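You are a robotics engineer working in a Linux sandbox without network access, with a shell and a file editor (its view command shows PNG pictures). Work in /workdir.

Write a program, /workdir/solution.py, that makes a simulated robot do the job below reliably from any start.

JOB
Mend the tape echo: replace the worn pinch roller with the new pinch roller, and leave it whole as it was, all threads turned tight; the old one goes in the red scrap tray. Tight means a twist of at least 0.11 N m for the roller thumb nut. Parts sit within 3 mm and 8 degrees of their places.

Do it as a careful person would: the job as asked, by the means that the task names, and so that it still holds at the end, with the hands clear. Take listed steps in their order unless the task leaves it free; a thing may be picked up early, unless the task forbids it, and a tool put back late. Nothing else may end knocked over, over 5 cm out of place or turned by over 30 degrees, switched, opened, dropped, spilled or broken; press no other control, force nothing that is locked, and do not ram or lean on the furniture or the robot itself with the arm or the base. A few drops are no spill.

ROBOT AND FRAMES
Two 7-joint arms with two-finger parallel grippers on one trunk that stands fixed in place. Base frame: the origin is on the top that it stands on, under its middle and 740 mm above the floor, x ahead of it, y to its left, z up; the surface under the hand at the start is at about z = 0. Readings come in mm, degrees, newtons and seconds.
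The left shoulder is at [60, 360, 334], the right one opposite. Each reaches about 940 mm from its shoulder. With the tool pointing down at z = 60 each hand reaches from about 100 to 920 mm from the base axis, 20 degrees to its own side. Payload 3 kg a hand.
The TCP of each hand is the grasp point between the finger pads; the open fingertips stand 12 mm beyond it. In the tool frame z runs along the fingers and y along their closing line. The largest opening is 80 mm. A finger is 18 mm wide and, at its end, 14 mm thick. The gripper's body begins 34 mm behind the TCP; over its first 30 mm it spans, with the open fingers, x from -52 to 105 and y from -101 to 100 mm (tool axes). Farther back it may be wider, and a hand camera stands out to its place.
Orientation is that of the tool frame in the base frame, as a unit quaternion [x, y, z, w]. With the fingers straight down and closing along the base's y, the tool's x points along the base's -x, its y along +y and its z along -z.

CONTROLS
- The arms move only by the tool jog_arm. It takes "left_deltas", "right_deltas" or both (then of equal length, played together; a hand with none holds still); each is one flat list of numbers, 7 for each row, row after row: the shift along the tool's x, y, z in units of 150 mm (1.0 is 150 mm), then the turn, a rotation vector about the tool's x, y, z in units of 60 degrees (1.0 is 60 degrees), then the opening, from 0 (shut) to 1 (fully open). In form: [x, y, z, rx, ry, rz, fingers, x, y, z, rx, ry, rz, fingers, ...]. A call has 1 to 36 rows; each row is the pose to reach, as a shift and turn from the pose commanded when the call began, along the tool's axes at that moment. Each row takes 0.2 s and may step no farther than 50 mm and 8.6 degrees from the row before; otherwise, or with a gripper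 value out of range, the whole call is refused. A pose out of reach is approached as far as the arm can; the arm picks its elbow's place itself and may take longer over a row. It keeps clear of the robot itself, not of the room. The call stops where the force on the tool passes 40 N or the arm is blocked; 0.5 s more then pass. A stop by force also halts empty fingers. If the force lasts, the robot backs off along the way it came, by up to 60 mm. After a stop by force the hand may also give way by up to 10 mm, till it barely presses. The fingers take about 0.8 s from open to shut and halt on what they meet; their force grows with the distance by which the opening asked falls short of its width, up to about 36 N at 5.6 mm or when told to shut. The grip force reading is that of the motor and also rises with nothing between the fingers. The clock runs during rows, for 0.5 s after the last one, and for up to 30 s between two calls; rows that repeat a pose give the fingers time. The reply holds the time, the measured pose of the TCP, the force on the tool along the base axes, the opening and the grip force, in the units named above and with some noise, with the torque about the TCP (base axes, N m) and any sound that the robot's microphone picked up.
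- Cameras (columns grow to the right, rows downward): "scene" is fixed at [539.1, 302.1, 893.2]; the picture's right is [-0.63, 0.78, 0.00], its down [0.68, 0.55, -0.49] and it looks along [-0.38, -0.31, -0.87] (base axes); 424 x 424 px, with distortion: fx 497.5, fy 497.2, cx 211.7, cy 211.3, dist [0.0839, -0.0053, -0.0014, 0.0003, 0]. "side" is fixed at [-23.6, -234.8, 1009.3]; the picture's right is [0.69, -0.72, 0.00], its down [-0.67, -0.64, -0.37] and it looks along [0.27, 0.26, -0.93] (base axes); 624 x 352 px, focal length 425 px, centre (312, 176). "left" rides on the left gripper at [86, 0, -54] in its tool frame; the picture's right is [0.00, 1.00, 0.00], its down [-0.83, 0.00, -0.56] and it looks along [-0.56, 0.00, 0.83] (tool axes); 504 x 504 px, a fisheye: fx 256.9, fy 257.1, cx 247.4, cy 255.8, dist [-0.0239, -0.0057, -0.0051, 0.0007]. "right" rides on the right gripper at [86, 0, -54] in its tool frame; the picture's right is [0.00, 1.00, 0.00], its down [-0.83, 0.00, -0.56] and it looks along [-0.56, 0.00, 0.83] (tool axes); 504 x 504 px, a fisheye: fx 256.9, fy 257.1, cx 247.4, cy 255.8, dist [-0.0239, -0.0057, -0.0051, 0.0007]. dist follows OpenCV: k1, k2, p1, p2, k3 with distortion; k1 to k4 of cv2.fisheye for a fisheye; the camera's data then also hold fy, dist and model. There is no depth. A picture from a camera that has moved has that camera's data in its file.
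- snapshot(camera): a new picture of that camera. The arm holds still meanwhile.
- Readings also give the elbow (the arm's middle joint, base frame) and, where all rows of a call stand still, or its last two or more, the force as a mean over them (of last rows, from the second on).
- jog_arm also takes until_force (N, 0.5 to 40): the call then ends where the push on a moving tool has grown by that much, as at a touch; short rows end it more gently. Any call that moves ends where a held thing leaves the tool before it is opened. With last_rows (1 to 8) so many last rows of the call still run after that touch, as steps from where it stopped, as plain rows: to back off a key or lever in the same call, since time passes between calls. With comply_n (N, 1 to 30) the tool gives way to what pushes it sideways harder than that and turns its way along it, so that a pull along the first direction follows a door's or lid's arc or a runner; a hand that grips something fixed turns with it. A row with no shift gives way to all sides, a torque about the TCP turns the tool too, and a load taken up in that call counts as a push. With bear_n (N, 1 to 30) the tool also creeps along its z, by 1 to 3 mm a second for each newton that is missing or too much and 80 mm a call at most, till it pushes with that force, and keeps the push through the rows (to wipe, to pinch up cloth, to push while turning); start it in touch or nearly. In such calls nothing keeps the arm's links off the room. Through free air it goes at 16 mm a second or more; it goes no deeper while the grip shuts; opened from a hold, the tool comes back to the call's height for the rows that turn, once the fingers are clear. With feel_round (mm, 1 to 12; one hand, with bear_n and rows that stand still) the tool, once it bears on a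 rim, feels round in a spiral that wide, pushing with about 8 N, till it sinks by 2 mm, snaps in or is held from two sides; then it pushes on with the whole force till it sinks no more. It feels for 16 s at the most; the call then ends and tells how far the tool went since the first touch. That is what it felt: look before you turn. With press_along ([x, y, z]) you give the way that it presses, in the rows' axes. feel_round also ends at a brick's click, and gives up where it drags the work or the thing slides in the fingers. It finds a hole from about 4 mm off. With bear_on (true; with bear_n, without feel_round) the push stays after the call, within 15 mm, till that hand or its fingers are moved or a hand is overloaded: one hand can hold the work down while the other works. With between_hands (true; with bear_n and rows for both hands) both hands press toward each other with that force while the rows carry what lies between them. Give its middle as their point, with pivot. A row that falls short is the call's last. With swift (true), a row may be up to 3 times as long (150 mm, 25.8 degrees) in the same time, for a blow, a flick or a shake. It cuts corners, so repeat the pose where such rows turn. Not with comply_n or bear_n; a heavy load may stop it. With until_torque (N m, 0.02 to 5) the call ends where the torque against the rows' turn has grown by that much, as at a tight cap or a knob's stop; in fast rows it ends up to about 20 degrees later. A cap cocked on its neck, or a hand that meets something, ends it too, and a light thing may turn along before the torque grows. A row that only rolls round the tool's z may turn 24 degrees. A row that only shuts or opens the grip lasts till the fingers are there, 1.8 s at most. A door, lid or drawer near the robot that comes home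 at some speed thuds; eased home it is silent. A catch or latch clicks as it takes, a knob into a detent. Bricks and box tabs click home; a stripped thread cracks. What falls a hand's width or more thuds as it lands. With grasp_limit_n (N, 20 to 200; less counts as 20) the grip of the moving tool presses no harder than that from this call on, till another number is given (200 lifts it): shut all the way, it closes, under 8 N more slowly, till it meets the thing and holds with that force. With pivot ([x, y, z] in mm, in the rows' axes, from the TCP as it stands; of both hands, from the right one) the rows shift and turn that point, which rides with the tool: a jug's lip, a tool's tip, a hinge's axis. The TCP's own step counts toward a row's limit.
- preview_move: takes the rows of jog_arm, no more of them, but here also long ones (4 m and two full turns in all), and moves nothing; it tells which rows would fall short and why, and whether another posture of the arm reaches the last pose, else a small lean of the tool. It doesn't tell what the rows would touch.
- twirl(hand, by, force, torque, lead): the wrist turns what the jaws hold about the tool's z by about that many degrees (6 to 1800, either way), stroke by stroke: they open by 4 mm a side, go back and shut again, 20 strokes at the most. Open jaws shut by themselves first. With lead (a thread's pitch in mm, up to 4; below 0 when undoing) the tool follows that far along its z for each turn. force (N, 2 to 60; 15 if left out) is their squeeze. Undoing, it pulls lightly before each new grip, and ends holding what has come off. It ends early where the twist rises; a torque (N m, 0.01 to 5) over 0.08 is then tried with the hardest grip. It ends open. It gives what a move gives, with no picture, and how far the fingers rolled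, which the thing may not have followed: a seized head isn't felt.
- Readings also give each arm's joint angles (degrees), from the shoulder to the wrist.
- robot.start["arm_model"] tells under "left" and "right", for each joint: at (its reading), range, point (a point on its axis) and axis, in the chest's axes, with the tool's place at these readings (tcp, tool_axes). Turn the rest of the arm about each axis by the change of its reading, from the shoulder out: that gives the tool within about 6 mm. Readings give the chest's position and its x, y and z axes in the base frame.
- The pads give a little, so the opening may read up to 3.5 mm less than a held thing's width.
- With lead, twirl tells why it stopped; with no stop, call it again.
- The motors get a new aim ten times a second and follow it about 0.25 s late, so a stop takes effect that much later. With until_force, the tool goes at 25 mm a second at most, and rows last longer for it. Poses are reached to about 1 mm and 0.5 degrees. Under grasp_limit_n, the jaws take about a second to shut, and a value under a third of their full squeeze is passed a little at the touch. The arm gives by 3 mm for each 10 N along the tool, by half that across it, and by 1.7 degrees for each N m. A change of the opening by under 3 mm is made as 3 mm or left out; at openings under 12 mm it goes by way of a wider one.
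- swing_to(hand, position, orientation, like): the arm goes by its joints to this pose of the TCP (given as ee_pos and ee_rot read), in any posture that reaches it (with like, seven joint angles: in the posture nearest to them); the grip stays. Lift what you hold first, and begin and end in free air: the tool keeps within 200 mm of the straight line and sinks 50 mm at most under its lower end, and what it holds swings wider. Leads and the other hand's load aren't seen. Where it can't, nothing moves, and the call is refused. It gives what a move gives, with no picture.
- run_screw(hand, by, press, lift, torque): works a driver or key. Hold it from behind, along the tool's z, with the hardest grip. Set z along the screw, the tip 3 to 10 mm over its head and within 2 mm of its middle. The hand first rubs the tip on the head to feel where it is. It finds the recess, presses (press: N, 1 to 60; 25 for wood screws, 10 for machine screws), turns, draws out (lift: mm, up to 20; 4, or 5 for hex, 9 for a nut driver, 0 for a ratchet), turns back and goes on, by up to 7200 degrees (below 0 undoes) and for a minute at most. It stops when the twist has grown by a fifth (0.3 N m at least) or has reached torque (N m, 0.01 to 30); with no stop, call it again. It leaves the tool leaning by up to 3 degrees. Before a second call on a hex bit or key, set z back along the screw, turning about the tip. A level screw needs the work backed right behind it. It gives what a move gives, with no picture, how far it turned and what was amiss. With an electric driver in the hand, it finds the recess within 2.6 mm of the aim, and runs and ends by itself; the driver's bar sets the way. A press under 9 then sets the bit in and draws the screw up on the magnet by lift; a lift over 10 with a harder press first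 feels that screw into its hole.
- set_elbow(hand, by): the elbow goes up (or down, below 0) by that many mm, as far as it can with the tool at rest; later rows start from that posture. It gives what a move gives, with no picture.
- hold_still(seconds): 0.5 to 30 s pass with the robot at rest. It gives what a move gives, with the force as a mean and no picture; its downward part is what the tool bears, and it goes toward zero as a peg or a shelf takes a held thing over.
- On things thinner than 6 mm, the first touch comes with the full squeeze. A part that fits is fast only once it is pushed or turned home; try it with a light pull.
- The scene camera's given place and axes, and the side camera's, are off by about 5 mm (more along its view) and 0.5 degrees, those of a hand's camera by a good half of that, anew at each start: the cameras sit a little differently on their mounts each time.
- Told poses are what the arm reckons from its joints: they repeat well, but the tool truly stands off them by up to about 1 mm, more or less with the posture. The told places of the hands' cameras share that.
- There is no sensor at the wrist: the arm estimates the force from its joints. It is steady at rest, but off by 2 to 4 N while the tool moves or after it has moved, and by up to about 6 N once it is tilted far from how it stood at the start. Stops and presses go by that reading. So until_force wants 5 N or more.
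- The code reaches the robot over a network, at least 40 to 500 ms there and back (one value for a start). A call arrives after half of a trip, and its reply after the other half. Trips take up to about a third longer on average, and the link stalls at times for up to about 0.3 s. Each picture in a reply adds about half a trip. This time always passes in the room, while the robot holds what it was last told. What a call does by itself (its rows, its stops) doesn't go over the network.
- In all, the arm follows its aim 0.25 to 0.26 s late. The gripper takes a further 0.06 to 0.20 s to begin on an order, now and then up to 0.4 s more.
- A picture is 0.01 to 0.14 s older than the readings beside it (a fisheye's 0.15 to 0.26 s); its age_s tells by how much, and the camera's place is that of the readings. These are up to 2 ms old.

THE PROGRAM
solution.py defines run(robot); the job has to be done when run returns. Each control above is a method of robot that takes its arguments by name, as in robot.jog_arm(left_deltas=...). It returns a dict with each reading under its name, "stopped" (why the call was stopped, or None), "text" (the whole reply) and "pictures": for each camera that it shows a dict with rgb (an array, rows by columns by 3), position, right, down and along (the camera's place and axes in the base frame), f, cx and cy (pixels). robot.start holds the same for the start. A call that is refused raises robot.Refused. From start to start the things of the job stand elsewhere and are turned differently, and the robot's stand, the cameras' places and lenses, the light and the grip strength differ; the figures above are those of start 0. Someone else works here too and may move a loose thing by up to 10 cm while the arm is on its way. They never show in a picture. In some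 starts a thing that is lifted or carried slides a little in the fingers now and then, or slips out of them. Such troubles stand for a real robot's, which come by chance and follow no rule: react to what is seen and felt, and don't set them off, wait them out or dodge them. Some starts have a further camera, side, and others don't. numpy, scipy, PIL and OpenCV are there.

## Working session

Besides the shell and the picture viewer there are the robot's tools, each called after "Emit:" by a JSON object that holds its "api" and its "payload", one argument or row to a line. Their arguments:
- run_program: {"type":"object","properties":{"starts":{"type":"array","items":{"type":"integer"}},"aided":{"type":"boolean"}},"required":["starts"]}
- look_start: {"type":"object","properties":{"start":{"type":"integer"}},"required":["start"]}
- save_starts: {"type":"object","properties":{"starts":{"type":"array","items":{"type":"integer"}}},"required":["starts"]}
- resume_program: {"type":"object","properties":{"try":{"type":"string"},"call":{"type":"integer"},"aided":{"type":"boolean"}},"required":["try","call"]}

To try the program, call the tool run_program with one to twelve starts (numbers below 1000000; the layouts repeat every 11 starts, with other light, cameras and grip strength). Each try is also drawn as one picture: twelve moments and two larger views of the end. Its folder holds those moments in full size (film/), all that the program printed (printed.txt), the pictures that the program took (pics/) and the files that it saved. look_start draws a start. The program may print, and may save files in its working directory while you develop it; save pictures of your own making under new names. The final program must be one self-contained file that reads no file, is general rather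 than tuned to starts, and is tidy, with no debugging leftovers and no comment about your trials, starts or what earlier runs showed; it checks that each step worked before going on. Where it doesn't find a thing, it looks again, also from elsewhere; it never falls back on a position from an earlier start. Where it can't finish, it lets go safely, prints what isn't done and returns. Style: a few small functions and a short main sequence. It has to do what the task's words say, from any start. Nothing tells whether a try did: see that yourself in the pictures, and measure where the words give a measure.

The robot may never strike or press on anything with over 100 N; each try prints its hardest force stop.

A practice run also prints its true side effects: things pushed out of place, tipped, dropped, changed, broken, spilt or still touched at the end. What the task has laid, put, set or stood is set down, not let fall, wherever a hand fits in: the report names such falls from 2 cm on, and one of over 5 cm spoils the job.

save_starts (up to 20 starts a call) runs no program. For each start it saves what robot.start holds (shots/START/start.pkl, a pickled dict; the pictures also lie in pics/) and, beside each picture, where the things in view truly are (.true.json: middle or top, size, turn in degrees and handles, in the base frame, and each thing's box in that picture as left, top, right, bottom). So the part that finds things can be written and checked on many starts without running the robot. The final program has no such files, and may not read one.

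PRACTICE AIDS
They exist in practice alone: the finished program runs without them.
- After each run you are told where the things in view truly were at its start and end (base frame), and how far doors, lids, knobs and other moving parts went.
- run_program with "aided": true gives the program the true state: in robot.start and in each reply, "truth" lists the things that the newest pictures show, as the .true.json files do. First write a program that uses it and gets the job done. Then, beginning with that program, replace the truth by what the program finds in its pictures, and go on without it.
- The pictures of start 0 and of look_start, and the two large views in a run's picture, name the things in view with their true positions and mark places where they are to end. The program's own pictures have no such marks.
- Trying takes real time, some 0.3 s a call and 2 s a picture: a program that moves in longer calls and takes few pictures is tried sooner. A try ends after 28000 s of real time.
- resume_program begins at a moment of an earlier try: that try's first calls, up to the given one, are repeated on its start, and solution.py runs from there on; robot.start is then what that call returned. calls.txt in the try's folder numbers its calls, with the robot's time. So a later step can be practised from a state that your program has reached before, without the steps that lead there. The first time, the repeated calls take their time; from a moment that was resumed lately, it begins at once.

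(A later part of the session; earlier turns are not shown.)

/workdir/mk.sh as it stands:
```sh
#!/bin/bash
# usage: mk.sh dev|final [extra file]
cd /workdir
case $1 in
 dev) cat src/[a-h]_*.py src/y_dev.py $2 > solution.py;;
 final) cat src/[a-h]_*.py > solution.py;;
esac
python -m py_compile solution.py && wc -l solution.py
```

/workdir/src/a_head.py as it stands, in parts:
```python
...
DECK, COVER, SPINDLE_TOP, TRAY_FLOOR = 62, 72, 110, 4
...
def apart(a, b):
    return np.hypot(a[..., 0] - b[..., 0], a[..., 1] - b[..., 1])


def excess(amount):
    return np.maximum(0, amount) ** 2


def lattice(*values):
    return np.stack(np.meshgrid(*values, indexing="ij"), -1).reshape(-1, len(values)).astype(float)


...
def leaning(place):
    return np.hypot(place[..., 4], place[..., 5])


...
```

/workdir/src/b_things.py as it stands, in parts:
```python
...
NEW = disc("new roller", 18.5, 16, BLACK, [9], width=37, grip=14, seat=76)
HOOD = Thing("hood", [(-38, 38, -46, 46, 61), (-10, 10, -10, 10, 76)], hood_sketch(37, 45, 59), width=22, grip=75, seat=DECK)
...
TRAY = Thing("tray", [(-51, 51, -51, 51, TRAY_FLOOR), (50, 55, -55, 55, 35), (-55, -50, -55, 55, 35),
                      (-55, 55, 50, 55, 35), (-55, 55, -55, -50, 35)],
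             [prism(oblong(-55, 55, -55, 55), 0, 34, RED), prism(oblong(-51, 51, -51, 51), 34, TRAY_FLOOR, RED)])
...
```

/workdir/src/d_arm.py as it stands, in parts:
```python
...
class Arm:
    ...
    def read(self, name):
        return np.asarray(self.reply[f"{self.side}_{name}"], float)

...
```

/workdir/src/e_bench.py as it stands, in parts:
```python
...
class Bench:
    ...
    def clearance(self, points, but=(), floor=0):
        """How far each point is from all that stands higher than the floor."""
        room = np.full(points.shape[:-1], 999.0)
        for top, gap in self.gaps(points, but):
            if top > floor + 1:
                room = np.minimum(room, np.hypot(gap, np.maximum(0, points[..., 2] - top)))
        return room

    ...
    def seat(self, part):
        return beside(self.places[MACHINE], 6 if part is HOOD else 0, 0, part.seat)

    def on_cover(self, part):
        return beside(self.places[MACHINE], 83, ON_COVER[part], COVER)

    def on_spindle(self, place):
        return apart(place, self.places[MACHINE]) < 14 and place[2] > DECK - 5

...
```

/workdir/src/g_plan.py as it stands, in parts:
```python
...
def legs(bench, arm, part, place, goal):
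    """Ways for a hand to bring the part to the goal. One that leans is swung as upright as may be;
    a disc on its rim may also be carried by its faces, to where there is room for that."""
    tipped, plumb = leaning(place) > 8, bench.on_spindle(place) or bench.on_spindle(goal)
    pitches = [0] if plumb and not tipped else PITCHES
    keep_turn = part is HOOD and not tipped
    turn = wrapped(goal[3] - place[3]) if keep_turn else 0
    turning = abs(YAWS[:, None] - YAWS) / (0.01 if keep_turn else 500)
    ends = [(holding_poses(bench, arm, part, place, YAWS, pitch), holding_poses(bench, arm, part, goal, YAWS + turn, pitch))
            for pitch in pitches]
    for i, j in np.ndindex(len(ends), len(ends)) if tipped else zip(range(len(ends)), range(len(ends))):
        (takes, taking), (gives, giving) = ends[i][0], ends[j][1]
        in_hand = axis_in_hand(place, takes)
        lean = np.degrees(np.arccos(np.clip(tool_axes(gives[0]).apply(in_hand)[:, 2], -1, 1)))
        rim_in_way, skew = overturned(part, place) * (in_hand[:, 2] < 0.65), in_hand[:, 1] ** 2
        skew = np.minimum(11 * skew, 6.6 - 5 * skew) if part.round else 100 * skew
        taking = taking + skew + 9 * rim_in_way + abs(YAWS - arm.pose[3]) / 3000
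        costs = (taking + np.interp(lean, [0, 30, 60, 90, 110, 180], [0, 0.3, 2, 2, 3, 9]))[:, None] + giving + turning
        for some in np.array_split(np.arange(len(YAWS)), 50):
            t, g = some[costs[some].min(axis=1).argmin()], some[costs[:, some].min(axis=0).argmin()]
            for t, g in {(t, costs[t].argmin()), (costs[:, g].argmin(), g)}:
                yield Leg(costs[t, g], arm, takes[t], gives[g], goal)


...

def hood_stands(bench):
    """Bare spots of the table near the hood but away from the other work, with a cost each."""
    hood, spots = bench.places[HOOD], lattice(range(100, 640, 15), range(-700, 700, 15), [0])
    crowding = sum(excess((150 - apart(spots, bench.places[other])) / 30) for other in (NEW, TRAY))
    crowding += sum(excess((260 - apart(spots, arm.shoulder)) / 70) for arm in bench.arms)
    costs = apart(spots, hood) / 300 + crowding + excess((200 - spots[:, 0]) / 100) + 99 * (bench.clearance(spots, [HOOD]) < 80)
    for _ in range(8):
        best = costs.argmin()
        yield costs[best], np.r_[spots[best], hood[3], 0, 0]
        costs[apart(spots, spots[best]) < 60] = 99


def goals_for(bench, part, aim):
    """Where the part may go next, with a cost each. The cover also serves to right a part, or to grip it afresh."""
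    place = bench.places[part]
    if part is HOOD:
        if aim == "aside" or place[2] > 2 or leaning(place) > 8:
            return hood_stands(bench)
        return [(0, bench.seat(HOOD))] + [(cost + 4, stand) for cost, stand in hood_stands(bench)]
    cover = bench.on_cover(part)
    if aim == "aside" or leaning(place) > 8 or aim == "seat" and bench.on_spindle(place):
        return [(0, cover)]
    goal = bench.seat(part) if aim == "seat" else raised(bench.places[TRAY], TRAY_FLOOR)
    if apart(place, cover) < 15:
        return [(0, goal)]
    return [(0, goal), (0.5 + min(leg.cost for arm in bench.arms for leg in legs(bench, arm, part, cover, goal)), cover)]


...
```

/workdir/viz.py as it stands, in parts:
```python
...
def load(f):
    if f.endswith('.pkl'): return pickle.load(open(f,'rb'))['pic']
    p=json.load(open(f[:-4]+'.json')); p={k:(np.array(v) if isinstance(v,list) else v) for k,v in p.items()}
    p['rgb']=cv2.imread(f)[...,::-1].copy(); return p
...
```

```bash
cd /workdir && ls runs/035_start141 | head -80; cut -c1-220 runs/035_start141/log.txt | head -150
```

```text
calls.txt
film.png
log.txt
p004.pkl
p008.pkl
p015.pkl
p021.pkl
p029.pkl
p038.pkl
p050.pkl
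p055.pkl
p059.pkl
p063.pkl
p067.pkl
p071.pkl
p078.pkl
p082.pkl
p090.pkl
p094.pkl
p098.pkl
p103.pkl
p110.pkl
p114.pkl
p118.pkl
p126.pkl
p131.pkl
p141.pkl
p145.pkl
p150.pkl
p157.pkl
p163.pkl
p167.pkl
p171.pkl
p175.pkl
p179.pkl
p186.pkl
p191.pkl
p201.pkl
p205.pkl
p209.pkl
p213.pkl
p220.pkl
p224.pkl
p228.pkl
p236.pkl
p240.pkl
p245.pkl
p249.pkl
p256.pkl
p260.pkl
p268.pkl
p272.pkl
p276.pkl
p281.pkl
p288.pkl
p292.pkl
p300.pkl
p305.pkl
p310.pkl
p315.pkl
p325.pkl
p329.pkl
p333.pkl
p337.pkl
p344.pkl
p348.pkl
p356.pkl
p360.pkl
p364.pkl
p369.pkl
p376.pkl
p380.pkl
p384.pkl
p388.pkl
p396.pkl
p406.pkl
p410.pkl
p415.pkl
p422.pkl
p428.pkl
      T echo [284.0, -148.0, 55.0] yaw -82.0 tilt 0 [0.0, 110.0]
      T new roller [134.0, -99.0, 19.0] yaw 180.0 tilt 90 [-5.0, 43.0]
      T hood [325.0, -370.0, 38.0] yaw -81.0 tilt 0 [0.0, 77.0]
      T tray [93.0, 151.0, 4.0] yaw -92.0 tilt None None
1 t556 rest jog_a l {'left_deltas': 1} [340.  389.1 620.3] y-0.0 p0.1 op 79.8 g 0.1 F [0.2, -0.1, -0.9] q [  0 -41  -3 112  -2 108  -3]  
2 t558 rest swing l {'position': [340.0, 388.692, 620.0], 'orientation': [0, 1, 0, 0], 'like': [0, -42, 0, 112, 0, 110, 0]} [340.  389.1 620.3] y-0.0 p0.1 op 79.8 g 0.0 F [0.3, -0.2, -0.8] q [  0 -41  -3 112  -2 108  -3]
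3 t559 grip jog_a l {'left_deltas': 2} [340.  389.1 620.3] y-0.0 p0.1 op 79.8 g 0.2 F [0.3, -0.1, -0.8] q [  0 -41  -3 112  -2 108  -3]  
4 snap left calibrate 
      T washer [341.0, -126.0, 76.0] yaw -82.0 tilt 0 [72.0, 80.0]
      T thumb nut [350.0, -188.0, 78.0] yaw -82.0 tilt 0 [72.0, 84.0]
      T worn roller [92.0, 151.0, 12.0] yaw -102.0 tilt 0 [4.0, 20.0]
      M open finger pads 1 views 2197 score 1.05 [343.7 387.  619.7  -0.    0.    0. ]  0.1s
5 t562 rest jog_a r {'right_deltas': 1} [ 339.8 -388.7  620.2] y-0.0 p-0.1 op 79.8 g 0.0 F [1.4, 0.9, 0.3] q [  0 -41  -3 112  -2 109  -3]  
6 t563 rest swing r {'position': [340.0, -388.9080000000001, 620.0], 'orientation': [0, 1, 0, 0], 'like': [0, -42, 0, 112, 0, 110, 0]} [ 339.7 -388.6  620.2] y-0.0 p-0.1 op 79.8 g 0.0 F [1.3, 1.0, 0.3] q [  0 -41  -3 112
7 t565 grip jog_a r {'right_deltas': 2} [ 339.7 -388.6  620.2] y-0.0 p-0.1 op 79.8 g 0.0 F [1.4, 1.0, 0.3] q [  0 -41  -3 112  -2 109  -3]  
8 snap right calibrate 
      M open finger pads 1 views 2197 score 1.09 [ 334.4 -387.6  619.9   -0.     0.     0. ]  0.1s
   SEARCH new roller [121. -70.   0.   0.   0.   0.]
9 t567 search>views_round>make_way_for>rest jog_a r {'right_deltas': 1} [ 339.7 -388.6  620.2] y-0.0 p-0.1 op 79.8 g 0.1 F [1.3, 1.2, 0.5] q [  0 -41  -3 112  -2 109  -3]  
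10 t568 search>views_round>make_way_for>rest swing r {'position': [340.0, -388.9080000000001, 620.0], 'orientation': [0, 1, 0, 0], 'like': [0, -42, 0, 112, 0, 110, 0]} [ 339.7 -388.6  620.2] y-0.0 p-0.1 op 79.8 g 0.1 F [
11 preview {'left_deltas': 35} ok
12 t569 search>search>views_round>travel jog_a l {'left_deltas': 1} [340.  389.1 620.3] y-0.0 p0.1 op 79.8 g 0.1 F [0.2, -0.2, -0.9] q [  0 -41  -3 112  -2 108  -3]  
13 t575 search>search>views_round>travel jog_a l {'left_deltas': 22} [247.8  59.2 348.4] y-53.0 p-13.0 op 79.8 g 0.1 F [-0.1, -1.2, -0.1] q [ 25 -31  29 141  13  80  -8]  
      T red scrap tray [93.0, 151.0, 18.0] yaw -92.0 tilt 0 [0.0, 35.0]
      T leaflet [542.0, -30.0, 133.0] yaw -87.0 tilt 0 [0.0, 265.0]
14 t578 search>search>views_round>travel jog_a l {'left_deltas': 12} [ 198.2 -119.7  200. ] y-81.8 p-19.9 op 79.8 g 0.0 F [-0.3, -1.5, 0.6] q [ 33  17  43 120 -14  68   3]  
15 snap left search>search>views_round ('search', 'new roller', array([121., -70.,   0.,   0.,   0.,   0.]), array([ 271. , -215.7,    0. ,    8. ,    0. ,    0. ]), {'tape echo': array([ 271. , -215.7,    0. ,    8. ,  
16 preview {'left_deltas': 8} left hand would fall short: row 6, 7, 8 (row 6: the arm would meet the other arm; short by 17.0 mm and 0.0 degrees; no clear posture reaches the last pose from here; it does with the tool tu
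17 preview {'left_deltas': 7} left hand would fall short: row 5, 6, 7 (row 5: the arm would meet the other arm; short by 18.0 mm and 0.0 degrees; no clear posture reaches the last pose from here)
18 preview {'left_deltas': 8} ok
19 t581 search>search>views_round>travel jog_a l {'left_deltas': 1} [ 198.2 -119.6  200.1] y-81.8 p-19.9 op 79.8 g 0.0 F [0.1, -1.6, 0.2] q [ 33  17  43 120 -14  68   3]  
20 t584 search>search>views_round>travel jog_a l {'left_deltas': 7} [112.8  -9.8 199.9] y-81.9 p-20.0 op 79.8 g 0.1 F [-0.5, -1.1, -1.4] q [ 34 -10  48 145   8  62  -6]  
21 snap left search>search>views_round ('search', 'new roller', array([121., -70.,   0.,   0.,   0.,   0.]), array([ 271. , -215.7,    0. ,    8. ,    0. ,    0. ]), {'tape echo': array([ 271. , -215.7,    0. ,    8. ,  
22 t586 search>views_round>make_way_for>rest jog_a l {'left_deltas': 6} [112.2 -10.2 340.7] y-81.9 p-19.9 op 79.8 g 0.0 F [-0.8, -1.0, -1.8] q [ 36 -25  42 134  13  86 -13]  
23 t589 search>views_round>make_way_for>rest swing l {'position': [340.0, 388.692, 620.0], 'orientation': [0, 1, 0, 0], 'like': [0, -42, 0, 112, 0, 110, 0]} [339.6 388.9 620. ] y0.2 p0.2 op 79.8 g 0.1 F [-0.7, -0.7, -1.8
24 preview {'right_deltas': 33} right hand would fall short: row 33 (row 33: the arm would meet the robot's body; short by 20.0 mm and 3.0 degrees; another posture of the arm reaches the last pose)
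25 preview {'right_deltas': 30} ok
26 t591 search>search>views_round>travel jog_a r {'right_deltas': 1} [ 339.7 -388.8  620.2] y-0.0 p-0.1 op 79.8 g 0.0 F [1.4, 1.3, -0.5] q [  0 -41  -3 112  -2 109  -3]  
27 t596 search>search>views_round>travel jog_a r {'right_deltas': 22} [249.4 -95.6 300.5] y59.3 p-15.5 op 79.8 g 0.0 F [1.3, -0.7, 0.4] q [ 28 -31  26 149  10  75 -15]  
28 t599 search>search>views_round>travel jog_a r {'right_deltas': 7} [201.5 -25.6 199.1] y78.2 p-20.1 op 79.8 g 0.1 F [1.3, -0.6, 0.6] q [ 31 -10  37 147   3  61 -13]  
29 snap right search>search>views_round ('search', 'new roller', array([121., -70.,   0.,   0.,   0.,   0.]), array([ 271. , -215.7,    0. ,    8. ,    0. ,    0. ]), {'tape echo': array([ 271. , -215.7,    0. ,    8. , 
      M new roller 3 views 60000 score 0.81 [ 133.2 -100.7    8.5   82.2   86.7   -1. ] err [-0.8 -1.7 -2.5  0. ] tilt 90 7.2s
      M new roller 3 views 3000 score 0.35 [ 131.9 -101.3    0.    -9.6    0.     0. ] err [ -2.1  -2.3 -11.    0. ] tilt 90  <<<< 0.7s
      M new roller 3 views 3000 score 0.42 [133.4 -99.8   9.4  63.1  27.9  -9.1] err [-0.6 -0.8 -1.6  0. ] tilt 90 0.7s
      M new roller 3 views 3000 score 0.42 [133.3 -99.7   9.7 165.8  29.5 -12.7] err [-0.7 -0.7 -1.3  0. ] tilt 90 0.7s
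      M new roller 3 views 3000 score 0.72 [ 133.1 -100.7    8.5   84.3   86.2   -1.2] err [-0.9 -1.7 -2.5  0. ] tilt 90 0.7s
      M new roller 3 views 3000 score 0.73 [ 133.  -100.2    8.4  -12.1   87.6   -1.5] err [-1.  -1.2 -2.6  0. ] tilt 90 0.7s
      M new roller 3 views 1 score 0.80 [ 133.  -100.2    8.4  -12.1   87.6   -1.5] err [-1.  -1.2 -2.6  0. ] tilt 90 0.1s
30 t615 next_leg>first_followable>make_way_for>rest jog_a r {'right_deltas': 6} [201.7 -26.1 339.8] y78.1 p-19.8 op 79.8 g 0.1 F [2.0, 0.7, -1.8] q [ 33 -24  32 136   7  84 -19]  
31 t618 next_leg>first_followable>make_way_for>rest swing r {'position': [340.0, -388.9080000000001, 620.0], 'orientation': [0, 1, 0, 0], 'like': [0, -42, 0, 112, 0, 110, 0]} [ 341.  -388.1  619.9] y0.1 p0.1 op 79.8 g 0.
32 preview {'left_deltas': 31} ok
   LEG new roller seat left cost 4.12 [ 133.  -100.2   18.8    0.    15. ] [333.  -60.6  86.  -36.    0. ] [333.  -60.6  72.    8.    0.    0. ] 1.1s
33 t620 take>reach>travel jog_a l {'left_deltas': 1} [339.8 388.7 619.9] y0.1 p0.2 op 50.7 g 0.0 F [-0.3, -0.2, -1.7] q [  0 -41  -3 112  -2 108  -3]  
34 t625 take>reach>travel jog_a l {'left_deltas': 22} [233.4 100.8 305.7] y0.0 p8.1 op 50.7 g 0.1 F [0.7, -0.1, 0.3] q [ 19 -58  40 162  30  65  32]  
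35 t631 take>reach>travel jog_a l {'left_deltas': 18} [122.9 -99.5 145.5] y-0.0 p14.5 op 50.7 g 0.0 F [0.3, 0.2, -0.3] q [ 78   5   6 144 -29  32 109]  
36 t636 take>reach>lower jog_a l {'left_deltas': 22, 'until_force': 12} [ 124.  -100.1   90.7] y0.0 p14.8 op 50.7 g 0.1 F [-0.6, -0.7, 0.2] q [ 82  14   1 143 -36  26 116]  
37 t641 take>reach>lower jog_a l {'left_deltas': 17, 'until_force': 12} [ 124.5 -100.2   49.5] y0.1 p15.2 op 50.7 g 0.0 F [-0.3, -0.2, 0.0] q [ 90  21  -8 141 -38  20 119]  
38 snap left take>find>find ('find', 'new roller', array([ 133. , -100.2,    8.4,  -12.1,   87.6,   -1.5]), array([ 271. , -215.7,    0. ,    8. ,    0. ,    0. ]))
      M new roller 1 views 169 score 0.55 [136.9 -99.1   8.4 -12.1  89.8  -4.8] err [ 2.9 -0.1 -2.6  0. ] tilt 90 0.1s
39 t643 take>reach>lower jog_a l {'left_deltas': 2, 'until_force': 12} [128.5 -99.5  48.1] y0.1 p15.2 op 50.7 g 0.0 F [-1.4, -0.1, -0.9] q [ 94  21 -12 142 -35  19 117]  
40 t646 take>lower jog_a l {'left_deltas': 13, 'until_force': 12} [136.6 -98.5  18. ] y-0.4 p15.2 op 50.7 g 0.0 F [-1.4, 1.1, 0.0] q [ 98  27 -16 140 -34  14 116]  
41 t648 take>grip jog_a l {'left_deltas': 2} [136.6 -98.8  18.1] y-0.5 p15.2 op 16.0 g 32.2 F [-1.4, 1.0, -0.1] q [ 98  27 -16 140 -34  14 116]  
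      T new roller [133.0, -99.0, 19.0] yaw 180.0 tilt 90 [-5.0, 43.0]
42 t650 deliver>put>travel jog_a l {'left_deltas': 5} [137.3 -98.4  86.2] y-0.4 p15.2 op 16.0 g 32.1 F [-1.6, -1.7, -1.8] q [ 99  15 -17 144 -29  22 109]  
      T new roller [134.0, -98.0, 87.0] yaw 180.0 tilt 90 [63.0, 111.0]
43 t654 deliver>put>travel jog_a l {'left_deltas': 11} [333.3 -60.2  99.7] y-35.7 p-0.3 op 16.0 g 31.9 F [-0.7, -1.0, -0.4] q [ 59  16  -2 137   2  27  20]  
      T new roller [331.0, -59.0, 101.0] yaw 144.0 tilt 90 [81.0, 122.0]
44 t655 deliver>put>travel jog_a l {'left_deltas': 1} [333.1 -60.2  99.9] y-35.7 p-0.2 op 16.0 g 31.8 F [-0.6, -1.0, -0.2] q [ 59  16  -2 137   2  27  20]  
      T new roller [331.0, -59.0, 102.0] yaw 144.0 tilt 90 [81.0, 122.0]
45 t656 deliver>put>travel jog_a l {'left_deltas': 1} [333.1 -60.2  99.7] y-36.3 p-0.2 op 16.0 g 32.1 F [-1.0, -0.8, -0.2] q [ 59  16  -2 137   1  27  20]  
      T new roller [331.0, -59.0, 101.0] yaw 143.0 tilt 90 [81.0, 122.0]
46 t659 deliver>put>set_down>lower jog_a l {'left_deltas': 11, 'until_force': 6} [333.4 -60.6  89.2] y-36.2 p-0.3 op 16.0 g 31.9 F [-0.7, -0.6, 0.7] q [ 59  18  -2 137   2  26  20]  stopped in row 10 (left hand): the for
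      T new roller [331.0, -60.0, 91.0] yaw 144.0 tilt 90 [70.0, 111.0]
47 t660 deliver>let_go>grip jog_a l {'left_deltas': 2} [333.2 -60.5  89.2] y-36.3 p0.3 op 51.0 g 0.0 F [-0.7, -0.6, 0.0] q [ 59  18  -2 137   1  25  20]  
      T new roller [337.0, -64.0, 91.0] yaw -36.0 tilt 90 [69.0, 113.0]
48 t662 deliver>let_go jog_a l {'left_deltas': 4} [333.  -60.4 119.3] y-36.3 p0.3 op 51.0 g 0.0 F [-1.6, -2.3, -1.9] q [ 59  14  -2 138   1  29  20]  
49 t664 deliver>let_go>lift_elbow set_e l {'by': 300} [333.  -60.5 119.1] y-36.3 p0.3 op 51.0 g 0.1 F [-1.6, -2.2, -1.8] q [ 59  14  -2 138   1  29  20]  
50 snap left deliver>find>find ('find', 'new roller', array([333.4, -60.6,  82.5,   0. ,  70. , -56.6]), array([ 271. , -215.7,    0. ,    8. ,    0. ,    0. ]))
      M new roller 1 views 169 score 0.56 [338.2 -65.7  82.5   0.   66.9 -55.6] err [ 1.2 -1.7 -0.5  0. ] tilt 90 0.1s
51 preview {'left_deltas': 28} ok
   LEG new roller seat left cost 1.17 [ 338.2  -65.7   94.2 -128.   -30. ] [ 333.   -60.6   89.4 -128.    30. ] [333.  -60.6  72.    8.    0.    0. ] 0.9s
52 t667 take>reach>travel jog_a l {'left_deltas': 2} [332.9 -61.1 145. ] y-36.3 p0.3 op 51.0 g 0.0 F [-1.7, -1.3, -1.2] q [ 59  10  -2 137   0  32  21]  
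53 t671 take>reach>travel jog_a l {'left_deltas': 14} [327.2 -79.9 145.3] y-128.1 p-30.0 op 51.0 g 0.0 F [0.6, -0.6, 0.2] q [ 60  19   6 123 -33  59 -40]  
54 t674 take>reach>lower jog_a l {'left_deltas': 9, 'until_force': 12} [328.2 -79.3 124.4] y-128.0 p-30.0 op 51.0 g 0.0 F [-0.3, 0.3, 0.8] q [ 62  21   3 123 -34  56 -38]  
55 snap left take>find>find ('find', 'new roller', array([338.2, -65.7,  82.5,   0. ,  66.9, -55.6]), array([ 271. , -215.7,    0. ,    8. ,    0. ,    0. ]))
      M new roller 1 views 169 score 0.46 [328.5 -57.   82.5   0.   59.7 -45.6] err [-8.5  7.  -0.5  0. ] tilt 90  <<<< 0.1s
   SEARCH new roller [338.2 -65.7  82.5   0.   66.9 -55.6]
56 preview {'left_deltas': 12} ok
57 t676 search>search>views_round>travel jog_a l {'left_deltas': 2} [327.7 -79.3 145.1] y-127.9 p-29.9 op 51.0 g 0.1 F [-0.5, -0.8, -0.3] q [ 62  18   4 123 -33  58 -39]  
58 t679 search>search>views_round>travel jog_a l {'left_deltas': 11} [429.8 -77.3 200.4] y-56.4 p-20.0 op 51.0 g 0.1 F [-1.4, -0.7, -0.7] q [ 52  24  -2 103  -2  73  -6]  
      T duct tape [520.0, -480.0, 24.0] yaw -105.0 tilt 0 [0.0, 48.0]
59 snap left find>search>search>views_round ('search', 'new roller', array([338.2, -65.7,  82.5,   0. ,  66.9, -55.6]), array([ 271. , -215.7,    0. ,    8. ,    0. ,    0. ]), {'tape echo': array([ 271. , -215.7,    0. 
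60 preview {'left_deltas': 9} ok
61 t681 search>search>views_round>travel jog_a l {'left_deltas': 1} [429.7 -77.2 200.2] y-56.5 p-20.1 op 51.0 g 0.1 F [-1.2, -0.9, -0.5] q [ 52  24  -2 103  -2  73  -6]  
62 t684 search>search>views_round>travel jog_a l {'left_deltas': 8} [ 312.4 -154.5  200.4] y-56.5 p-20.1 op 51.0 g 0.1 F [-1.3, -0.1, 0.2] q [ 62  24   2 103   1  73   6]  
      T enamel mug [350.0, -550.0, 40.0] yaw -102.0 tilt 0 [0.0, 80.0]
63 snap left find>search>search>views_round ('search', 'new roller', array([338.2, -65.7,  82.5,   0. ,  66.9, -55.6]), array([ 271. , -215.7,    0. ,    8. ,    0. ,    0. ]), {'tape echo': array([ 271. , -215.7,    0. 
64 preview {'left_deltas': 7} ok
65 t686 search>search>views_round>travel jog_a l {'left_deltas': 1} [ 312.5 -154.4  200.3] y-56.5 p-20.1 op 51.0 g 0.1 F [-1.3, -0.1, 0.2] q [ 62  24   2 103   2  73   6]  
66 t688 search>search>views_round>travel jog_a l {'left_deltas': 6} [ 419.5 -191.   199.5] y-57.1 p-20.1 op 51.0 g 0.0 F [-1.0, -1.4, 0.0] q [57 40  0 77  0 83  0]  
67 snap left find>search>search>views_round ('search', 'new roller', array([338.2, -65.7,  82.5,   0. ,  66.9, -55.6]), array([ 271. , -215.7,    0. ,    8. ,    0. ,    0. ]), {'tape echo': array([ 271. , -215.7,    0. 
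      M tape echo 3 views 30000 score 0.85 [ 271.3 -214.3    0.     8.2    0.     0. ] err [0.1 1.1 0.  0.2] tilt 0 4.3s
      M new roller 3 views 60000 score 0.57 [336.4 -64.4  83.4  74.  -65.5  51.1] err [-0.6 -0.4  0.4  0. ] tilt 90 7.2s
      M new roller 3 views 3000 score 0.29 [340.5 -55.3  72.   25.4   0.    0. ] err [  3.5   8.7 -11.    0. ] tilt 90  <<<< 0.7s
      M new roller 3 views 3000 score 0.36 [333.  -54.6  82.6  14.8  10.3 -25.4] err [-4.   9.4 -0.4  0. ] tilt 90  <<<< 0.7s
      M new roller 3 views 3000 score 0.37 [334.9 -65.5  81.4  55.5 -37.   20.5] err [-2.1 -1.5 -1.6  0. ] tilt 90 0.7s
      M new roller 3 views 3000 score 0.44 [337.7 -62.8  84.1  47.6 -56.   47.1] err [0.7 1.2 1.1 0. ] tilt 90 0.7s
      M new roller 3 views 3000 score 0.48 [336.5 -64.3  84.3 144.1 -64.5  51.7] err [-0.5 -0.3  1.3  0. ] tilt 90 0.7s
      M new roller 3 views 1 score 0.57 [336.5 -64.3  84.3 144.1 -64.5  51.7] err [-0.5 -0.3  1.3  0. ] tilt 90 0.1s
68 preview {'left_deltas': 12} ok
69 t707 search>search>views_round>travel jog_a l {'left_deltas': 1} [ 419.6 -191.8  199.6] y-57.2 p-20.0 op 51.0 g 0.0 F [-1.2, -0.8, 0.1] q [57 40  0 77  0 83  0]  
70 t710 search>search>views_round>travel jog_a l {'left_deltas': 11} [305.3 -15.9 199.3] y-57.1 p-19.8 op 51.0 g 0.0 F [-1.0, -1.9, -1.0] q [ 55   5   2 131   0  64   0]  
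71 snap left find>search>search>views_round ('search', 'new roller', array([338.2, -65.7,  82.5,   0. ,  66.9, -55.6]), array([ 271. , -215.7,    0. ,    8. ,    0. ,    0. ]), {'tape echo': array([ 271. , -215.7,    0. 
      M new roller 4 views 60000 score 0.63 [ 305.9 -184.2   72.2   18.6   10.4  -68.9] err [ -31.1 -120.2  -10.8    0. ] tilt 90  <<<< 9.0s
      M new roller 4 views 3000 score 0.38 [ 288.6 -185.3   68.    90.2    0.     0. ] err [ -48.4 -121.3  -15.     0. ] tilt 90  <<<< 0.8s
      M new roller 4 views 3000 score 0.42 [ 288.3 -183.8   74.5   72.6   38.6   -1.8] err [ -48.7 -119.8   -8.5    0. ] tilt 90  <<<< 0.8s
      M new roller 4 views 3000 score 0.44 [ 288.3 -181.5   75.3   90.4   40.5   -3.5] err [ -48.7 -117.5   -7.7    0. ] tilt 90  <<<< 0.9s
      M new roller 4 views 3000 score 0.48 [ 308.7 -183.3   79.3   94.3    8.1  -70.2] err [ -28.3 -119.3   -3.7    0. ] tilt 90  <<<< 0.8s
      M new roller 4 views 3000 score 0.49 [ 298.  -184.3   75.8   13.4   13.2  -90.2] err [ -39.  -120.3   -7.2    0. ] tilt 90  <<<< 0.9s
      M new roller 4 views 1 score 0.59 [ 298.  -184.3   75.8   13.4   13.2  -90.2] err [ -39.  -120.3   -7.2    0. ] tilt 90  <<<< 0.1s
72 t728 search>views_round>make_way_for>rest jog_a l {'left_deltas': 6} [305.6 -15.5 340.4] y-56.6 p-19.8 op 51.0 g 0.1 F [-0.6, -1.8, -1.5] q [ 54  -5   3 121   0  84   0]  
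73 t731 search>views_round>make_way_for>rest swing l {'position': [340.0, 388.692, 620.0], 'orientation': [0, 1, 0, 0], 'like': [0, -42, 0, 112, 0, 110, 0]} [339.6 389.3 620.2] y-0.1 p0.1 op 51.0 g 0.1 F [-0.3, -1.0, 0.3
74 preview {'right_deltas': 31} ok
75 t733 search>search>views_round>travel jog_a r {'right_deltas': 1} [ 340.  -389.1  619.7] y0.1 p0.1 op 79.8 g 0.0 F [0.8, 0.0, 0.7] q [  0 -41  -3 112  -2 108  -3]  
76 t738 search>search>views_round>travel jog_a r {'right_deltas': 22} [331.2 -85.4 311.6] y34.1 p-14.8 op 79.8 g 0.1 F [2.3, -0.2, 0.1] q [ 17 -20  25 139  10  75   2]  
77 t741 search>search>views_round>travel jog_a r {'right_deltas': 8} [328.2  26.  200.1] y46.6 p-20.0 op 79.8 g 0.1 F [2.0, -0.5, -0.7] q [ 22  10  33 126  -3  65  10]  
      T pen pot [510.0, 370.0, 49.0] yaw -71.0 tilt 0 [0.0, 98.0]
78 snap right find>search>search>views_round ('search', 'new roller', array([338.2, -65.7,  82.5,   0. ,  66.9, -55.6]), array([ 271. , -215.7,    0. ,    8. ,    0. ,    0. ]), {'tape echo': array([ 271. , -215.7,    0.
      M new roller 5 views 60000 score 0.66 [ 299.  -188.4   81.9  -77.3   12.7  -87.4] err [ -38.  -124.4   -1.1    0. ] tilt 90  <<<< 10.7s
      M new roller 5 views 3000 score 0.41 [ 288.5 -185.2   68.  -190.4    0.     0. ] err [ -48.5 -121.2  -15.     0. ] tilt 90  <<<< 1.0s
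      M new roller 5 views 3000 score 0.45 [ 288.2 -182.2   73.4 -127.    35.    -0.3] err [ -48.8 -118.2   -9.6    0. ] tilt 90  <<<< 1.0s
      M new roller 5 views 3000 score 0.47 [ 288.  -180.6   74.3 -187.    40.6    0.4] err [ -49.  -116.6   -8.7    0. ] tilt 90  <<<< 1.0s
      M new roller 5 views 3000 score 0.50 [ 298.1 -183.2   78.7 -147.7  -13.8   87.7] err [ -38.9 -119.2   -4.3    0. ] tilt 90  <<<< 1.0s
      M new roller 5 views 3000 score 0.51 [ 298.1 -184.6   76.1 -168.2   13.7  -89.1] err [ -38.9 -120.6   -6.9    0. ] tilt 90  <<<< 1.0s
      M new roller 5 views 1 score 0.60 [ 298.1 -184.6   76.1 -168.2   13.7  -89.1] err [ -38.9 -120.6   -6.9    0. ] tilt 90  <<<< 0.1s
79 preview {'right_deltas': 9} ok
80 t760 search>search>views_round>travel jog_a r {'right_deltas': 1} [328.3  25.8 199.9] y46.6 p-20.0 op 79.8 g 0.0 F [1.5, -0.8, -1.2] q [ 22  10  33 127  -2  65  10]  
81 t763 search>search>views_round>travel jog_a r {'right_deltas': 8} [430.4 -70.6 199.9] y46.5 p-20.0 op 79.8 g 0.0 F [-0.5, 0.3, -1.3] q [ 14   9  26 126  -6  66  -3]  
82 snap right find>search>search>views_round ('search', 'new roller', array([338.2, -65.7,  82.5,   0. ,  66.9, -55.6]), array([ 271. , -215.7,    0. ,    8. ,    0. ,    0. ]), {'tape echo': array([ 271. , -215.7,    0.
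      M new roller 6 views 60000 score 0.72 [ 304.4 -183.9   76.7   99.   -13.2  110.6] err [ -32.6 -119.9   -6.3    0. ] tilt 90  <<<< 12.3s
      M new roller 6 views 3000 score 0.40 [ 288.5 -185.2   68.   213.7    0.     0. ] err [ -48.5 -121.2  -15.     0. ] tilt 90  <<<< 1.1s
      M new roller 6 views 3000 score 0.41 [ 291.2 -185.1   65.7   19.6   -3.2    5.6] err [ -45.8 -121.1  -17.3    0. ] tilt 90  <<<< 1.2s
      M new roller 6 views 3000 score 0.44 [ 288.3 -183.5   74.8   58.3   43.     0.7] err [ -48.7 -119.5   -8.2    0. ] tilt 90  <<<< 1.2s
      M new roller 6 views 3000 score 0.49 [ 298.1 -183.8   77.3   97.6  -13.6   88.1] err [ -38.9 -119.8   -5.7    0. ] tilt 90  <<<< 1.2s
      M new roller 6 views 3000 score 0.50 [ 298.2 -184.4   75.8  106.1   14.1  -88.6] err [ -38.8 -120.4   -7.2    0. ] tilt 90  <<<< 1.2s
      M new roller 6 views 1 score 0.60 [ 298.2 -184.4   75.8  106.1   14.1  -88.6] err [ -38.8 -120.4   -7.2    0. ] tilt 90  <<<< 0.1s
83 t786 next_leg>first_followable>make_way_for>rest jog_a r {'right_deltas': 6} [430.  -70.9 340.4] y46.6 p-19.9 op 79.8 g 0.1 F [1.2, 0.0, -0.9] q [ 13  -2  26 117  -2  85  -7]  
84 t788 next_leg>first_followable>make_way_for>rest swing r {'position': [340.0, -388.9080000000001, 620.0], 'orientation': [0, 1, 0, 0], 'like': [0, -42, 0, 112, 0, 110, 0]} [ 339.7 -388.9  620.5] y0.1 p0.3 op 79.8 g 0.
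85 preview {'left_deltas': 28} ok
   LEG new roller seat left cost 4.19 [ 298.2 -184.4   86.    28.    15. ] [332.8 -59.   89.3  24.  -51. ] [332.8 -59.   72.    8.2   0.    0. ] 1.0s
```

```bash
cd /workdir && cat > tmp/m1.py <<'E'
import pickle, cv2, numpy as np, sys
run=sys.argv[1]; ids=sys.argv[2:]
ims=[]
for i in ids:
    d=pickle.load(open(f'runs/{run}/p{int(i):03d}.pkl','rb'))
    im=cv2.imdecode(d['pic']['png'],-1)[...,::-1].copy()
    cv2.putText(im,str(i),(5,20),0,0.7,(0,0,255),2)
    ims.append(im)
while len(ims)%3: ims.append(np.zeros_like(ims[0]))
cv2.imwrite('tmp/m1.png',np.vstack([np.hstack(ims[i:i+3]) for i in range(0,len(ims),3)]))
E
python tmp/m1.py 035_start141 50 55 59 63 67 71
```

```text
(no output)
```

View /workdir/tmp/m1.png

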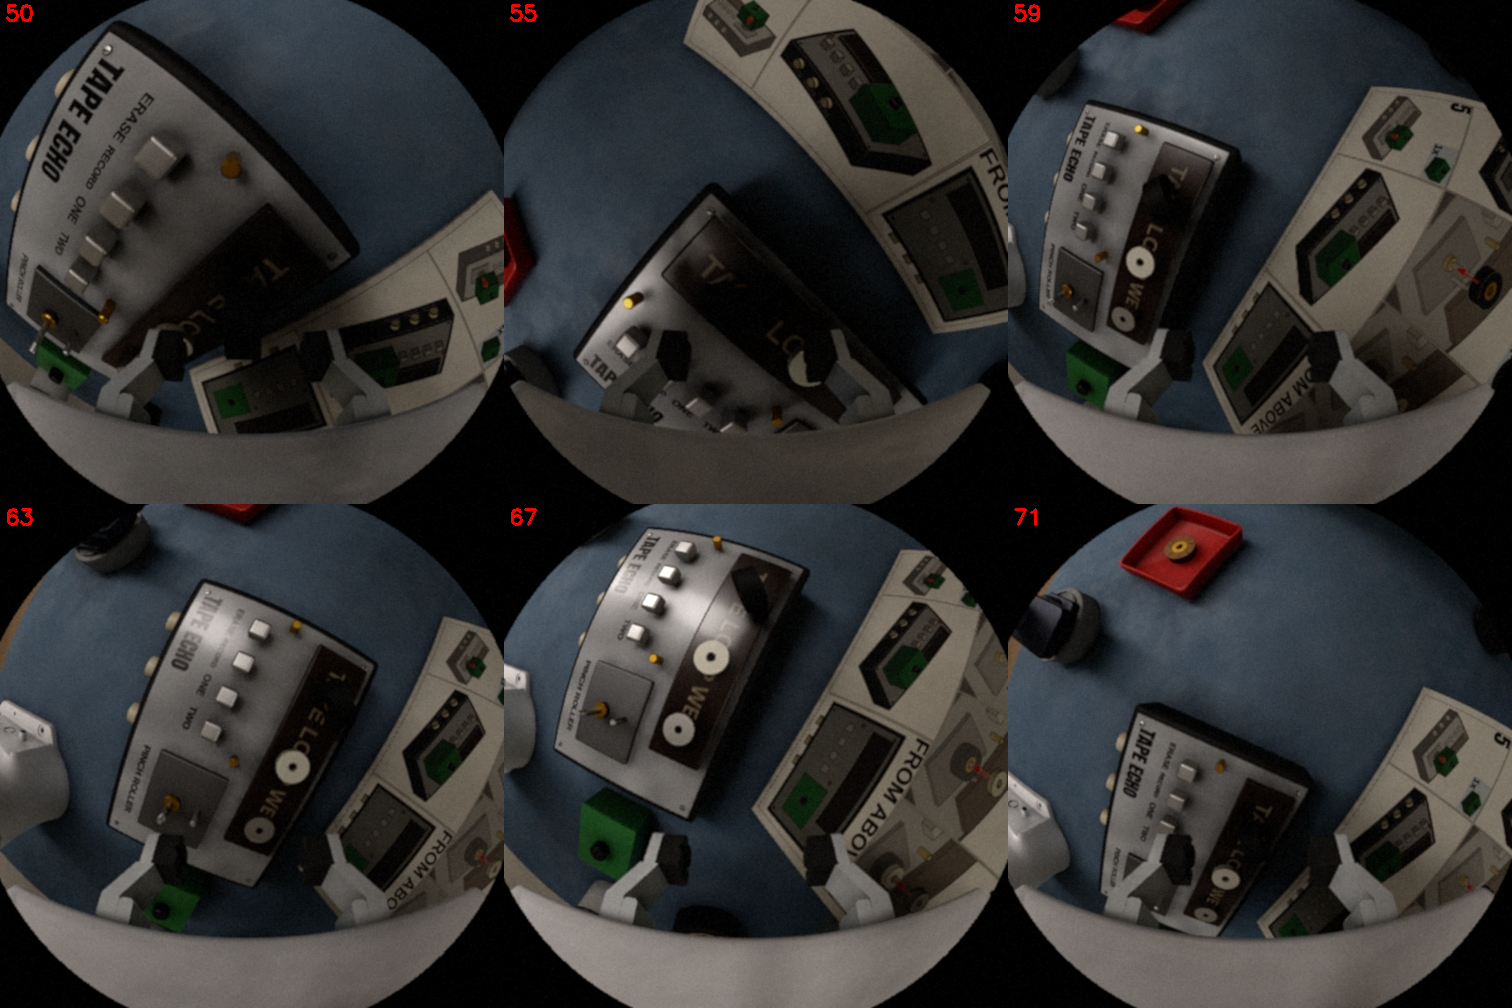

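```bash
cd /workdir && python - <<'E'
import re
p='src/g_plan.py'; s=open(p).read()
s=s.replace('''    a disc on its rim may also be carried by its faces, to where there is room for that."""''','''    a disc on its rim may also be carried by its faces, but isn't left so on the dark cover."""''')
s=s.replace('''        costs = (taking + np.interp(lean, [0, 30, 60, 90, 110, 180], [0, 0.3, 2, 2, 3, 9]))[:, None] + giving + turning
''','''        unrighted = np.interp(lean, [0, 30, 60, 90, 110, 180], [0, 0.3, 2, 2, 3, 9]) + 3 * (lean > 56) * (goal[2] == COVER)
        costs = (taking + unrighted)[:, None] + giving + turning
''')
s=s.replace('''def hood_stands(bench):
    """Bare spots of the table near the hood but away from the other work, with a cost each."""
    hood, spots = bench.places[HOOD], lattice(range(100, 640, 15), range(-700, 700, 15), [0])
    crowding = sum(excess((150 - apart(spots, bench.places[other])) / 30) for other in (NEW, TRAY))
    crowding += sum(excess((260 - apart(spots, arm.shoulder)) / 70) for arm in bench.arms)
    costs = apart(spots, hood) / 300 + crowding + excess((200 - spots[:, 0]) / 100) + 99 * (bench.clearance(spots, [HOOD]) < 80)
    for _ in range(8):
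        best = costs.argmin()
        yield costs[best], np.r_[spots[best], hood[3], 0, 0]
''','''def bare_spots(bench, part, detour=0):
    """Bare spots of the table near the part but away from the other work, with a cost each."""
    place, spots = bench.places[part], lattice(range(100, 640, 15), range(-700, 700, 15), [0])
    crowding = sum(excess((150 - apart(spots, bench.places[other])) / 30) for other in {NEW, TRAY} - {part})
    crowding += sum(excess((260 - apart(spots, arm.shoulder)) / 70) for arm in bench.arms)
    costs = apart(spots, place) / 300 + crowding + excess((200 - spots[:, 0]) / 100) + 99 * (bench.clearance(spots, [part]) < 80)
    for _ in range(8):
        best = costs.argmin()
        yield costs[best] + detour, np.r_[spots[best], place[3], 0, 0]
''')
s=s.replace('''            return hood_stands(bench)
        return [(0, bench.seat(HOOD))] + [(cost + 4, stand) for cost, stand in hood_stands(bench)]
    cover = bench.on_cover(part)
    if aim == "aside" or leaning(place) > 8 or aim == "seat" and bench.on_spindle(place):
''','''            return bare_spots(bench, HOOD)
        return [(0, bench.seat(HOOD)), *bare_spots(bench, HOOD, detour=4)]
    cover = bench.on_cover(part)
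    if leaning(place) > 56:
        return [(0, cover), *bare_spots(bench, part, detour=0.5)]
    if aim == "aside" or leaning(place) > 8 or aim == "seat" and bench.on_spindle(place):
''')
open(p,'w').write(s)
E
grep -n "hood_stands" src/*.py tmp/e21.py; ./mk.sh dev tmp/res14x.py; cat tmp/e21.py
```

```text
1019 solution.py
exec(open('/workdir/tmp/e19.py').read().split("if __name__")[0])
import re,viz
def layout(n):
    f=[f for f in sorted(glob.glob('/workdir/runs/0[123]*_start*/log.txt'),reverse=True) if int(re.search(r'start(\d+)',f)[1])%11==n and 'open finger' in open(f).read(3000)][0]
    L=open(f).read(); P={}
    for th in (HOOD,MACHINE,TRAY,LEAFLET,NEW):
        m=[m for m in re.finditer(r'M %s \d views \d+ score \S+ \[([^\]]*)\]'%th.name,L[:L.index('LEG')])][-1]; P[th]=np.array(m[1].split(),float)
    P[HOOD]=np.r_[np.array(re.search(r'LEG hood aside.*\[([^\]]*)\] \S+s',L)[1].split(),float)]
    b=Bench(Rb()); b.places=P
    for a in b.arms: a.pose=np.array([340,1.08*a.shoulder[1],620,0,0.])
    P[WORN]=raised(P[TRAY],4); P[NUT]=b.on_cover(NUT); P[WASHER]=b.on_cover(WASHER)
    return b
def best(b,part,aim):
    place=b.places[part]
    c,l=min(((l.cost+c,l) for c,g in goals_for(b,part,aim) for a in b.arms for l in legs(b,a,part,place,g)),key=lambda x:x[0])
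    return c if c>7 else 6 if b.clearance(hand_points(l.take[None],51),[NEW],place[2]).min()<1.5 else 0
def job(n):
    b=layout(n); rng=np.random.default_rng(n); home=b.places[NEW].copy(); out=[]
    for kind in ('moved','rim'):
        k=0
        while k<(24 if kind=='moved' else 24):
            if kind=='moved': a=rng.uniform(0,7); p=home+np.r_[rng.uniform(50,100)*np.array([np.cos(a),np.sin(a)]),0,0,0,0]
            else:
                t=rng.uniform(); p=home*(1-t)+t*b.places[MACHINE]+np.r_[rng.normal(size=2)*35,0,0,0,0]; a=rng.uniform(0,7); p[2:]=10.5,0,90*np.cos(a),90*np.sin(a)
            if b.clearance(np.array([[*p[:2],5]]),[NEW])[0]<(35 if kind=='moved' else 19): continue
            b.places[NEW]=p; k+=1; out.append((kind,p,best(b,NEW,'seat')))
    b.places[NEW]=home
    g=lattice(range(-100,620,2),range(-700,500,2),[0]).reshape(360,-1,3); H=b.heights(g,[NEW],limit=1000)
    im=cv2.cvtColor(np.uint8(np.clip(H*1.5,0,200)),cv2.COLOR_GRAY2BGR)
    for kind,p,c in out:
        col=(0,255,0) if c<5.3 else (0,200,255) if c<7 else (0,0,255); q=np.array([p[1]+700,p[0]+100])/2
        if kind=='moved': cv2.circle(im,tuple(q.astype(int)),8,col,1)
        else: d=np.array([p[5],p[4]])/10; cv2.line(im,tuple((q-d).astype(int)),tuple((q+d).astype(int)),col,2)
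    return out,im
from multiprocessing import Pool
cv2.setNumThreads(1)
with Pool(2) as P: R=P.map(job,range(11))
for kind in('moved','rim'):
    c=np.array([c for o,_ in R for k,p,c in o if k==kind]); print(kind,len(c),'>5.3',(c>5.3).mean().round(3),'>7',(c>7).mean().round(3))
cv2.imwrite('/workdir/tmp/a.png',viz.grid([im for _,im in R],3))
```

Emit:
{"api": "resume_program", "payload": {
  "try": "032_start141",
  "call": 174,
  "aided": true
}}

```text
start 141: the program ran to its end; ended at 802 s after 96 calls; force stops 0; side effects: none; picture: runs/036_start141/film.png
truly, at the start (base frame, mm): tape echo middle [284.0, -148.0, 55.0], turned -82.0 degrees; new pinch roller middle [121.0, -70.0, 8.0], turned 126.0 degrees; green roller hood middle [277.0, -215.0, 101.0], turned -82.0 degrees; red scrap tray inside top [93.0, 150.0, 4.0], turned -92.0 degrees; tape echo leaflet middle [542.0, -30.0, 133.0], turned -87.0 degrees; enamel mug middle [350.0, -550.0, 40.0], turned -102.0 degrees; duct tape middle [520.0, -480.0, 24.0], turned -105.0 degrees
truly, at the end (base frame, mm): tape echo middle [284.0, -148.0, 55.0], turned -82.0 degrees; new pinch roller middle [272.0, -215.0, 84.0], turned -5.0 degrees; white roller washer middle [341.0, -126.0, 76.0], turned -82.0 degrees; roller thumb nut middle [350.0, -188.0, 78.0], turned -82.0 degrees; green roller hood middle [325.0, -370.0, 38.0], turned -81.0 degrees; worn pinch roller middle [92.0, 151.0, 12.0], turned -102.0 degrees; red scrap tray inside top [93.0, 151.0, 4.0], turned -92.0 degrees
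```

```bash
cd /workdir && grep -E "LEG|SEARCH|T new roller|passed its|find" runs/036_start141/log.txt | cut -c1-200; grep -E "M new roller 1 views 169" runs/036_start141/log.txt
```

```text
      T new roller [134.0, -99.0, 19.0] yaw 180.0 tilt 90 [-5.0, 43.0]
   SEARCH new roller [121. -70.   0.   0.   0.   0.]
   LEG new roller seat left cost 5.69 [ 133.2 -100.2   19.    -4.    15. ] [295.  80.  14. -56.   0.] [295.   80.    0.   -7.9   0.    0. ] 11.4s
38 snap left take>find>find ('find', 'new roller', array([ 133.2, -100.2,    8.6,   -7.9,  -92.3,    1.4]), array([ 271. , -215.7,    0. ,    8. ,    0. ,    0. ]))
      T new roller [133.0, -99.0, 19.0] yaw 175.0 tilt 90 [-5.0, 43.0]
      T new roller [132.0, -99.0, 70.0] yaw 176.0 tilt 90 [46.0, 94.0]
      T new roller [293.0, 82.0, 42.0] yaw 124.0 tilt 90 [21.0, 62.0]
      T new roller [293.0, 82.0, 42.0] yaw 124.0 tilt 90 [22.0, 63.0]
      T new roller [293.0, 82.0, 39.0] yaw 124.0 tilt 90 [19.0, 60.0]
      T new roller [293.0, 82.0, 19.0] yaw 122.0 tilt 90 [-2.0, 39.0]
      T new roller [297.0, 77.0, 19.0] yaw -56.0 tilt 90 [-2.0, 41.0]
50 snap left deliver>find>find ('find', 'new roller', array([295.4,  79.9,  10.5,   0. , -55. ,  71.2]), array([ 271. , -215.7,    0. ,    8. ,    0. ,    0. ]))
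   LEG new roller seat right cost 1.93 [297.8  75.9  21.8  44.  -51. ] [333.  -60.6  88.2 136.   15. ] [333.  -60.6  72.    8.    0.    0. ] 11.2s
59 snap right take>find>find ('find', 'new roller', array([297.8,  75.9,  10.5,   0. , -51. ,  74.3]), array([ 271. , -215.7,    0. ,    8. ,    0. ,    0. ]))
      T new roller [296.0, 77.0, 19.0] yaw -56.0 tilt 90 [-2.0, 40.0]
      T new roller [296.0, 78.0, 34.0] yaw -57.0 tilt 90 [13.0, 56.0]
      T new roller [330.0, -56.0, 105.0] yaw -33.0 tilt 154 [87.0, 124.0]
      T new roller [330.0, -56.0, 105.0] yaw -33.0 tilt 154 [87.0, 123.0]
      T new roller [330.0, -56.0, 105.0] yaw -32.0 tilt 154 [87.0, 123.0]
      T new roller [330.0, -56.0, 87.0] yaw -32.0 tilt 156 [69.0, 105.0]
      T new roller [332.0, -61.0, 80.0] yaw -33.0 tilt 180 [72.0, 88.0]
71 snap right deliver>find>find ('find', 'new roller', array([333. , -60.9,  72. ,   8. ,   0. ,   0. ]), array([ 271. , -215.7,    0. ,    8. ,    0. ,    0. ]))
   LEG new roller seat left cost 0.27 [332.9 -63.6  86.  -40.    0. ] [ 271.  -215.7   90.   -12.     0. ] [ 271.  -215.7   76.     8.     0.     0. ] 0.2s
79 snap left take>find>find ('find', 'new roller', array([332.9, -63.6,  72. ,   8. ,   0. ,   0. ]), array([ 271. , -215.7,    0. ,    8. ,    0. ,    0. ]))
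      T new roller [332.0, -62.0, 80.0] yaw -33.0 tilt 180 [72.0, 88.0]
      T new roller [333.0, -61.0, 94.0] yaw -32.0 tilt 179 [85.0, 102.0]
      T new roller [272.0, -216.0, 132.0] yaw -5.0 tilt 180 [124.0, 141.0]
85 snap left put>aimed>find>find ('find', 'tape echo', array([ 271. , -215.7,    0. ,    8. ,    0. ,    0. ]), array([ 271. , -215.7,    0. ,    8. ,    0. ,    0. ]))
      T new roller [272.0, -216.0, 132.0] yaw -5.0 tilt 180 [124.0, 140.0]
      T new roller [271.0, -216.0, 130.0] yaw -5.0 tilt 180 [121.0, 138.0]
      T new roller [271.0, -216.0, 97.0] yaw -5.0 tilt 180 [89.0, 105.0]
      T new roller [272.0, -216.0, 84.0] yaw -5.0 tilt 180 [76.0, 92.0]
      T new roller [272.0, -215.0, 84.0] yaw -5.0 tilt 180 [76.0, 92.0]
94 snap left deliver>find>find ('find', 'new roller', array([ 270.9, -215.1,   76. ,    8. ,    0. ,    0. ]), array([ 270.6, -215.1,    0. ,    7.7,    0. ,    0. ]))
      M new roller 1 views 169 score 0.55 [136.5 -99.1   8.6  -7.9 -89.5   0.1] err [ 2.5 -0.1 -2.4  0. ] tilt 90 0.2s
      M new roller 1 views 169 score 0.65 [297.8  75.9  10.5   0.  -51.   74.3] err [ 0.8 -1.1 -0.5  0. ] tilt 90 0.2s
      M new roller 1 views 169 score 0.98 [294.3  75.1  10.5   0.  -53.   85.1] err [-2.7 -1.9 -0.5  0. ] tilt 90 0.2s
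      M new roller 1 views 169 score 0.91 [332.9 -63.6  72.    8.    0.    0. ] err [ 0.9 -2.6  0.   0. ] tilt 180 0.2s
      M new roller 1 views 169 score 0.47 [332.1 -60.5  72.    8.    0.    0. ] err [0.1 0.5 0.  0. ] tilt 180 0.2s
      M new roller 1 views 169 score 0.42 [ 272.8 -215.4   76.     8.     0.     0. ] err [ 0.8 -0.4  0.   0. ] tilt 180 0.2s
```

```bash
cd /workdir && ./mk.sh final && cp solution.py tmp/final_037.py && rm -rf src_037 && cp -r src src_037 && python -m pyflakes solution.py 2>&1 | head; grep -n "open(\|print(" solution.py; awk 'length>135' solution.py | wc -l
```

```text
923 solution.py
python3.13: No module named pyflakes
922:        print(f"Stopped: {why}. Not done: {', '.join(step[0] for step in steps)}.")
0
```

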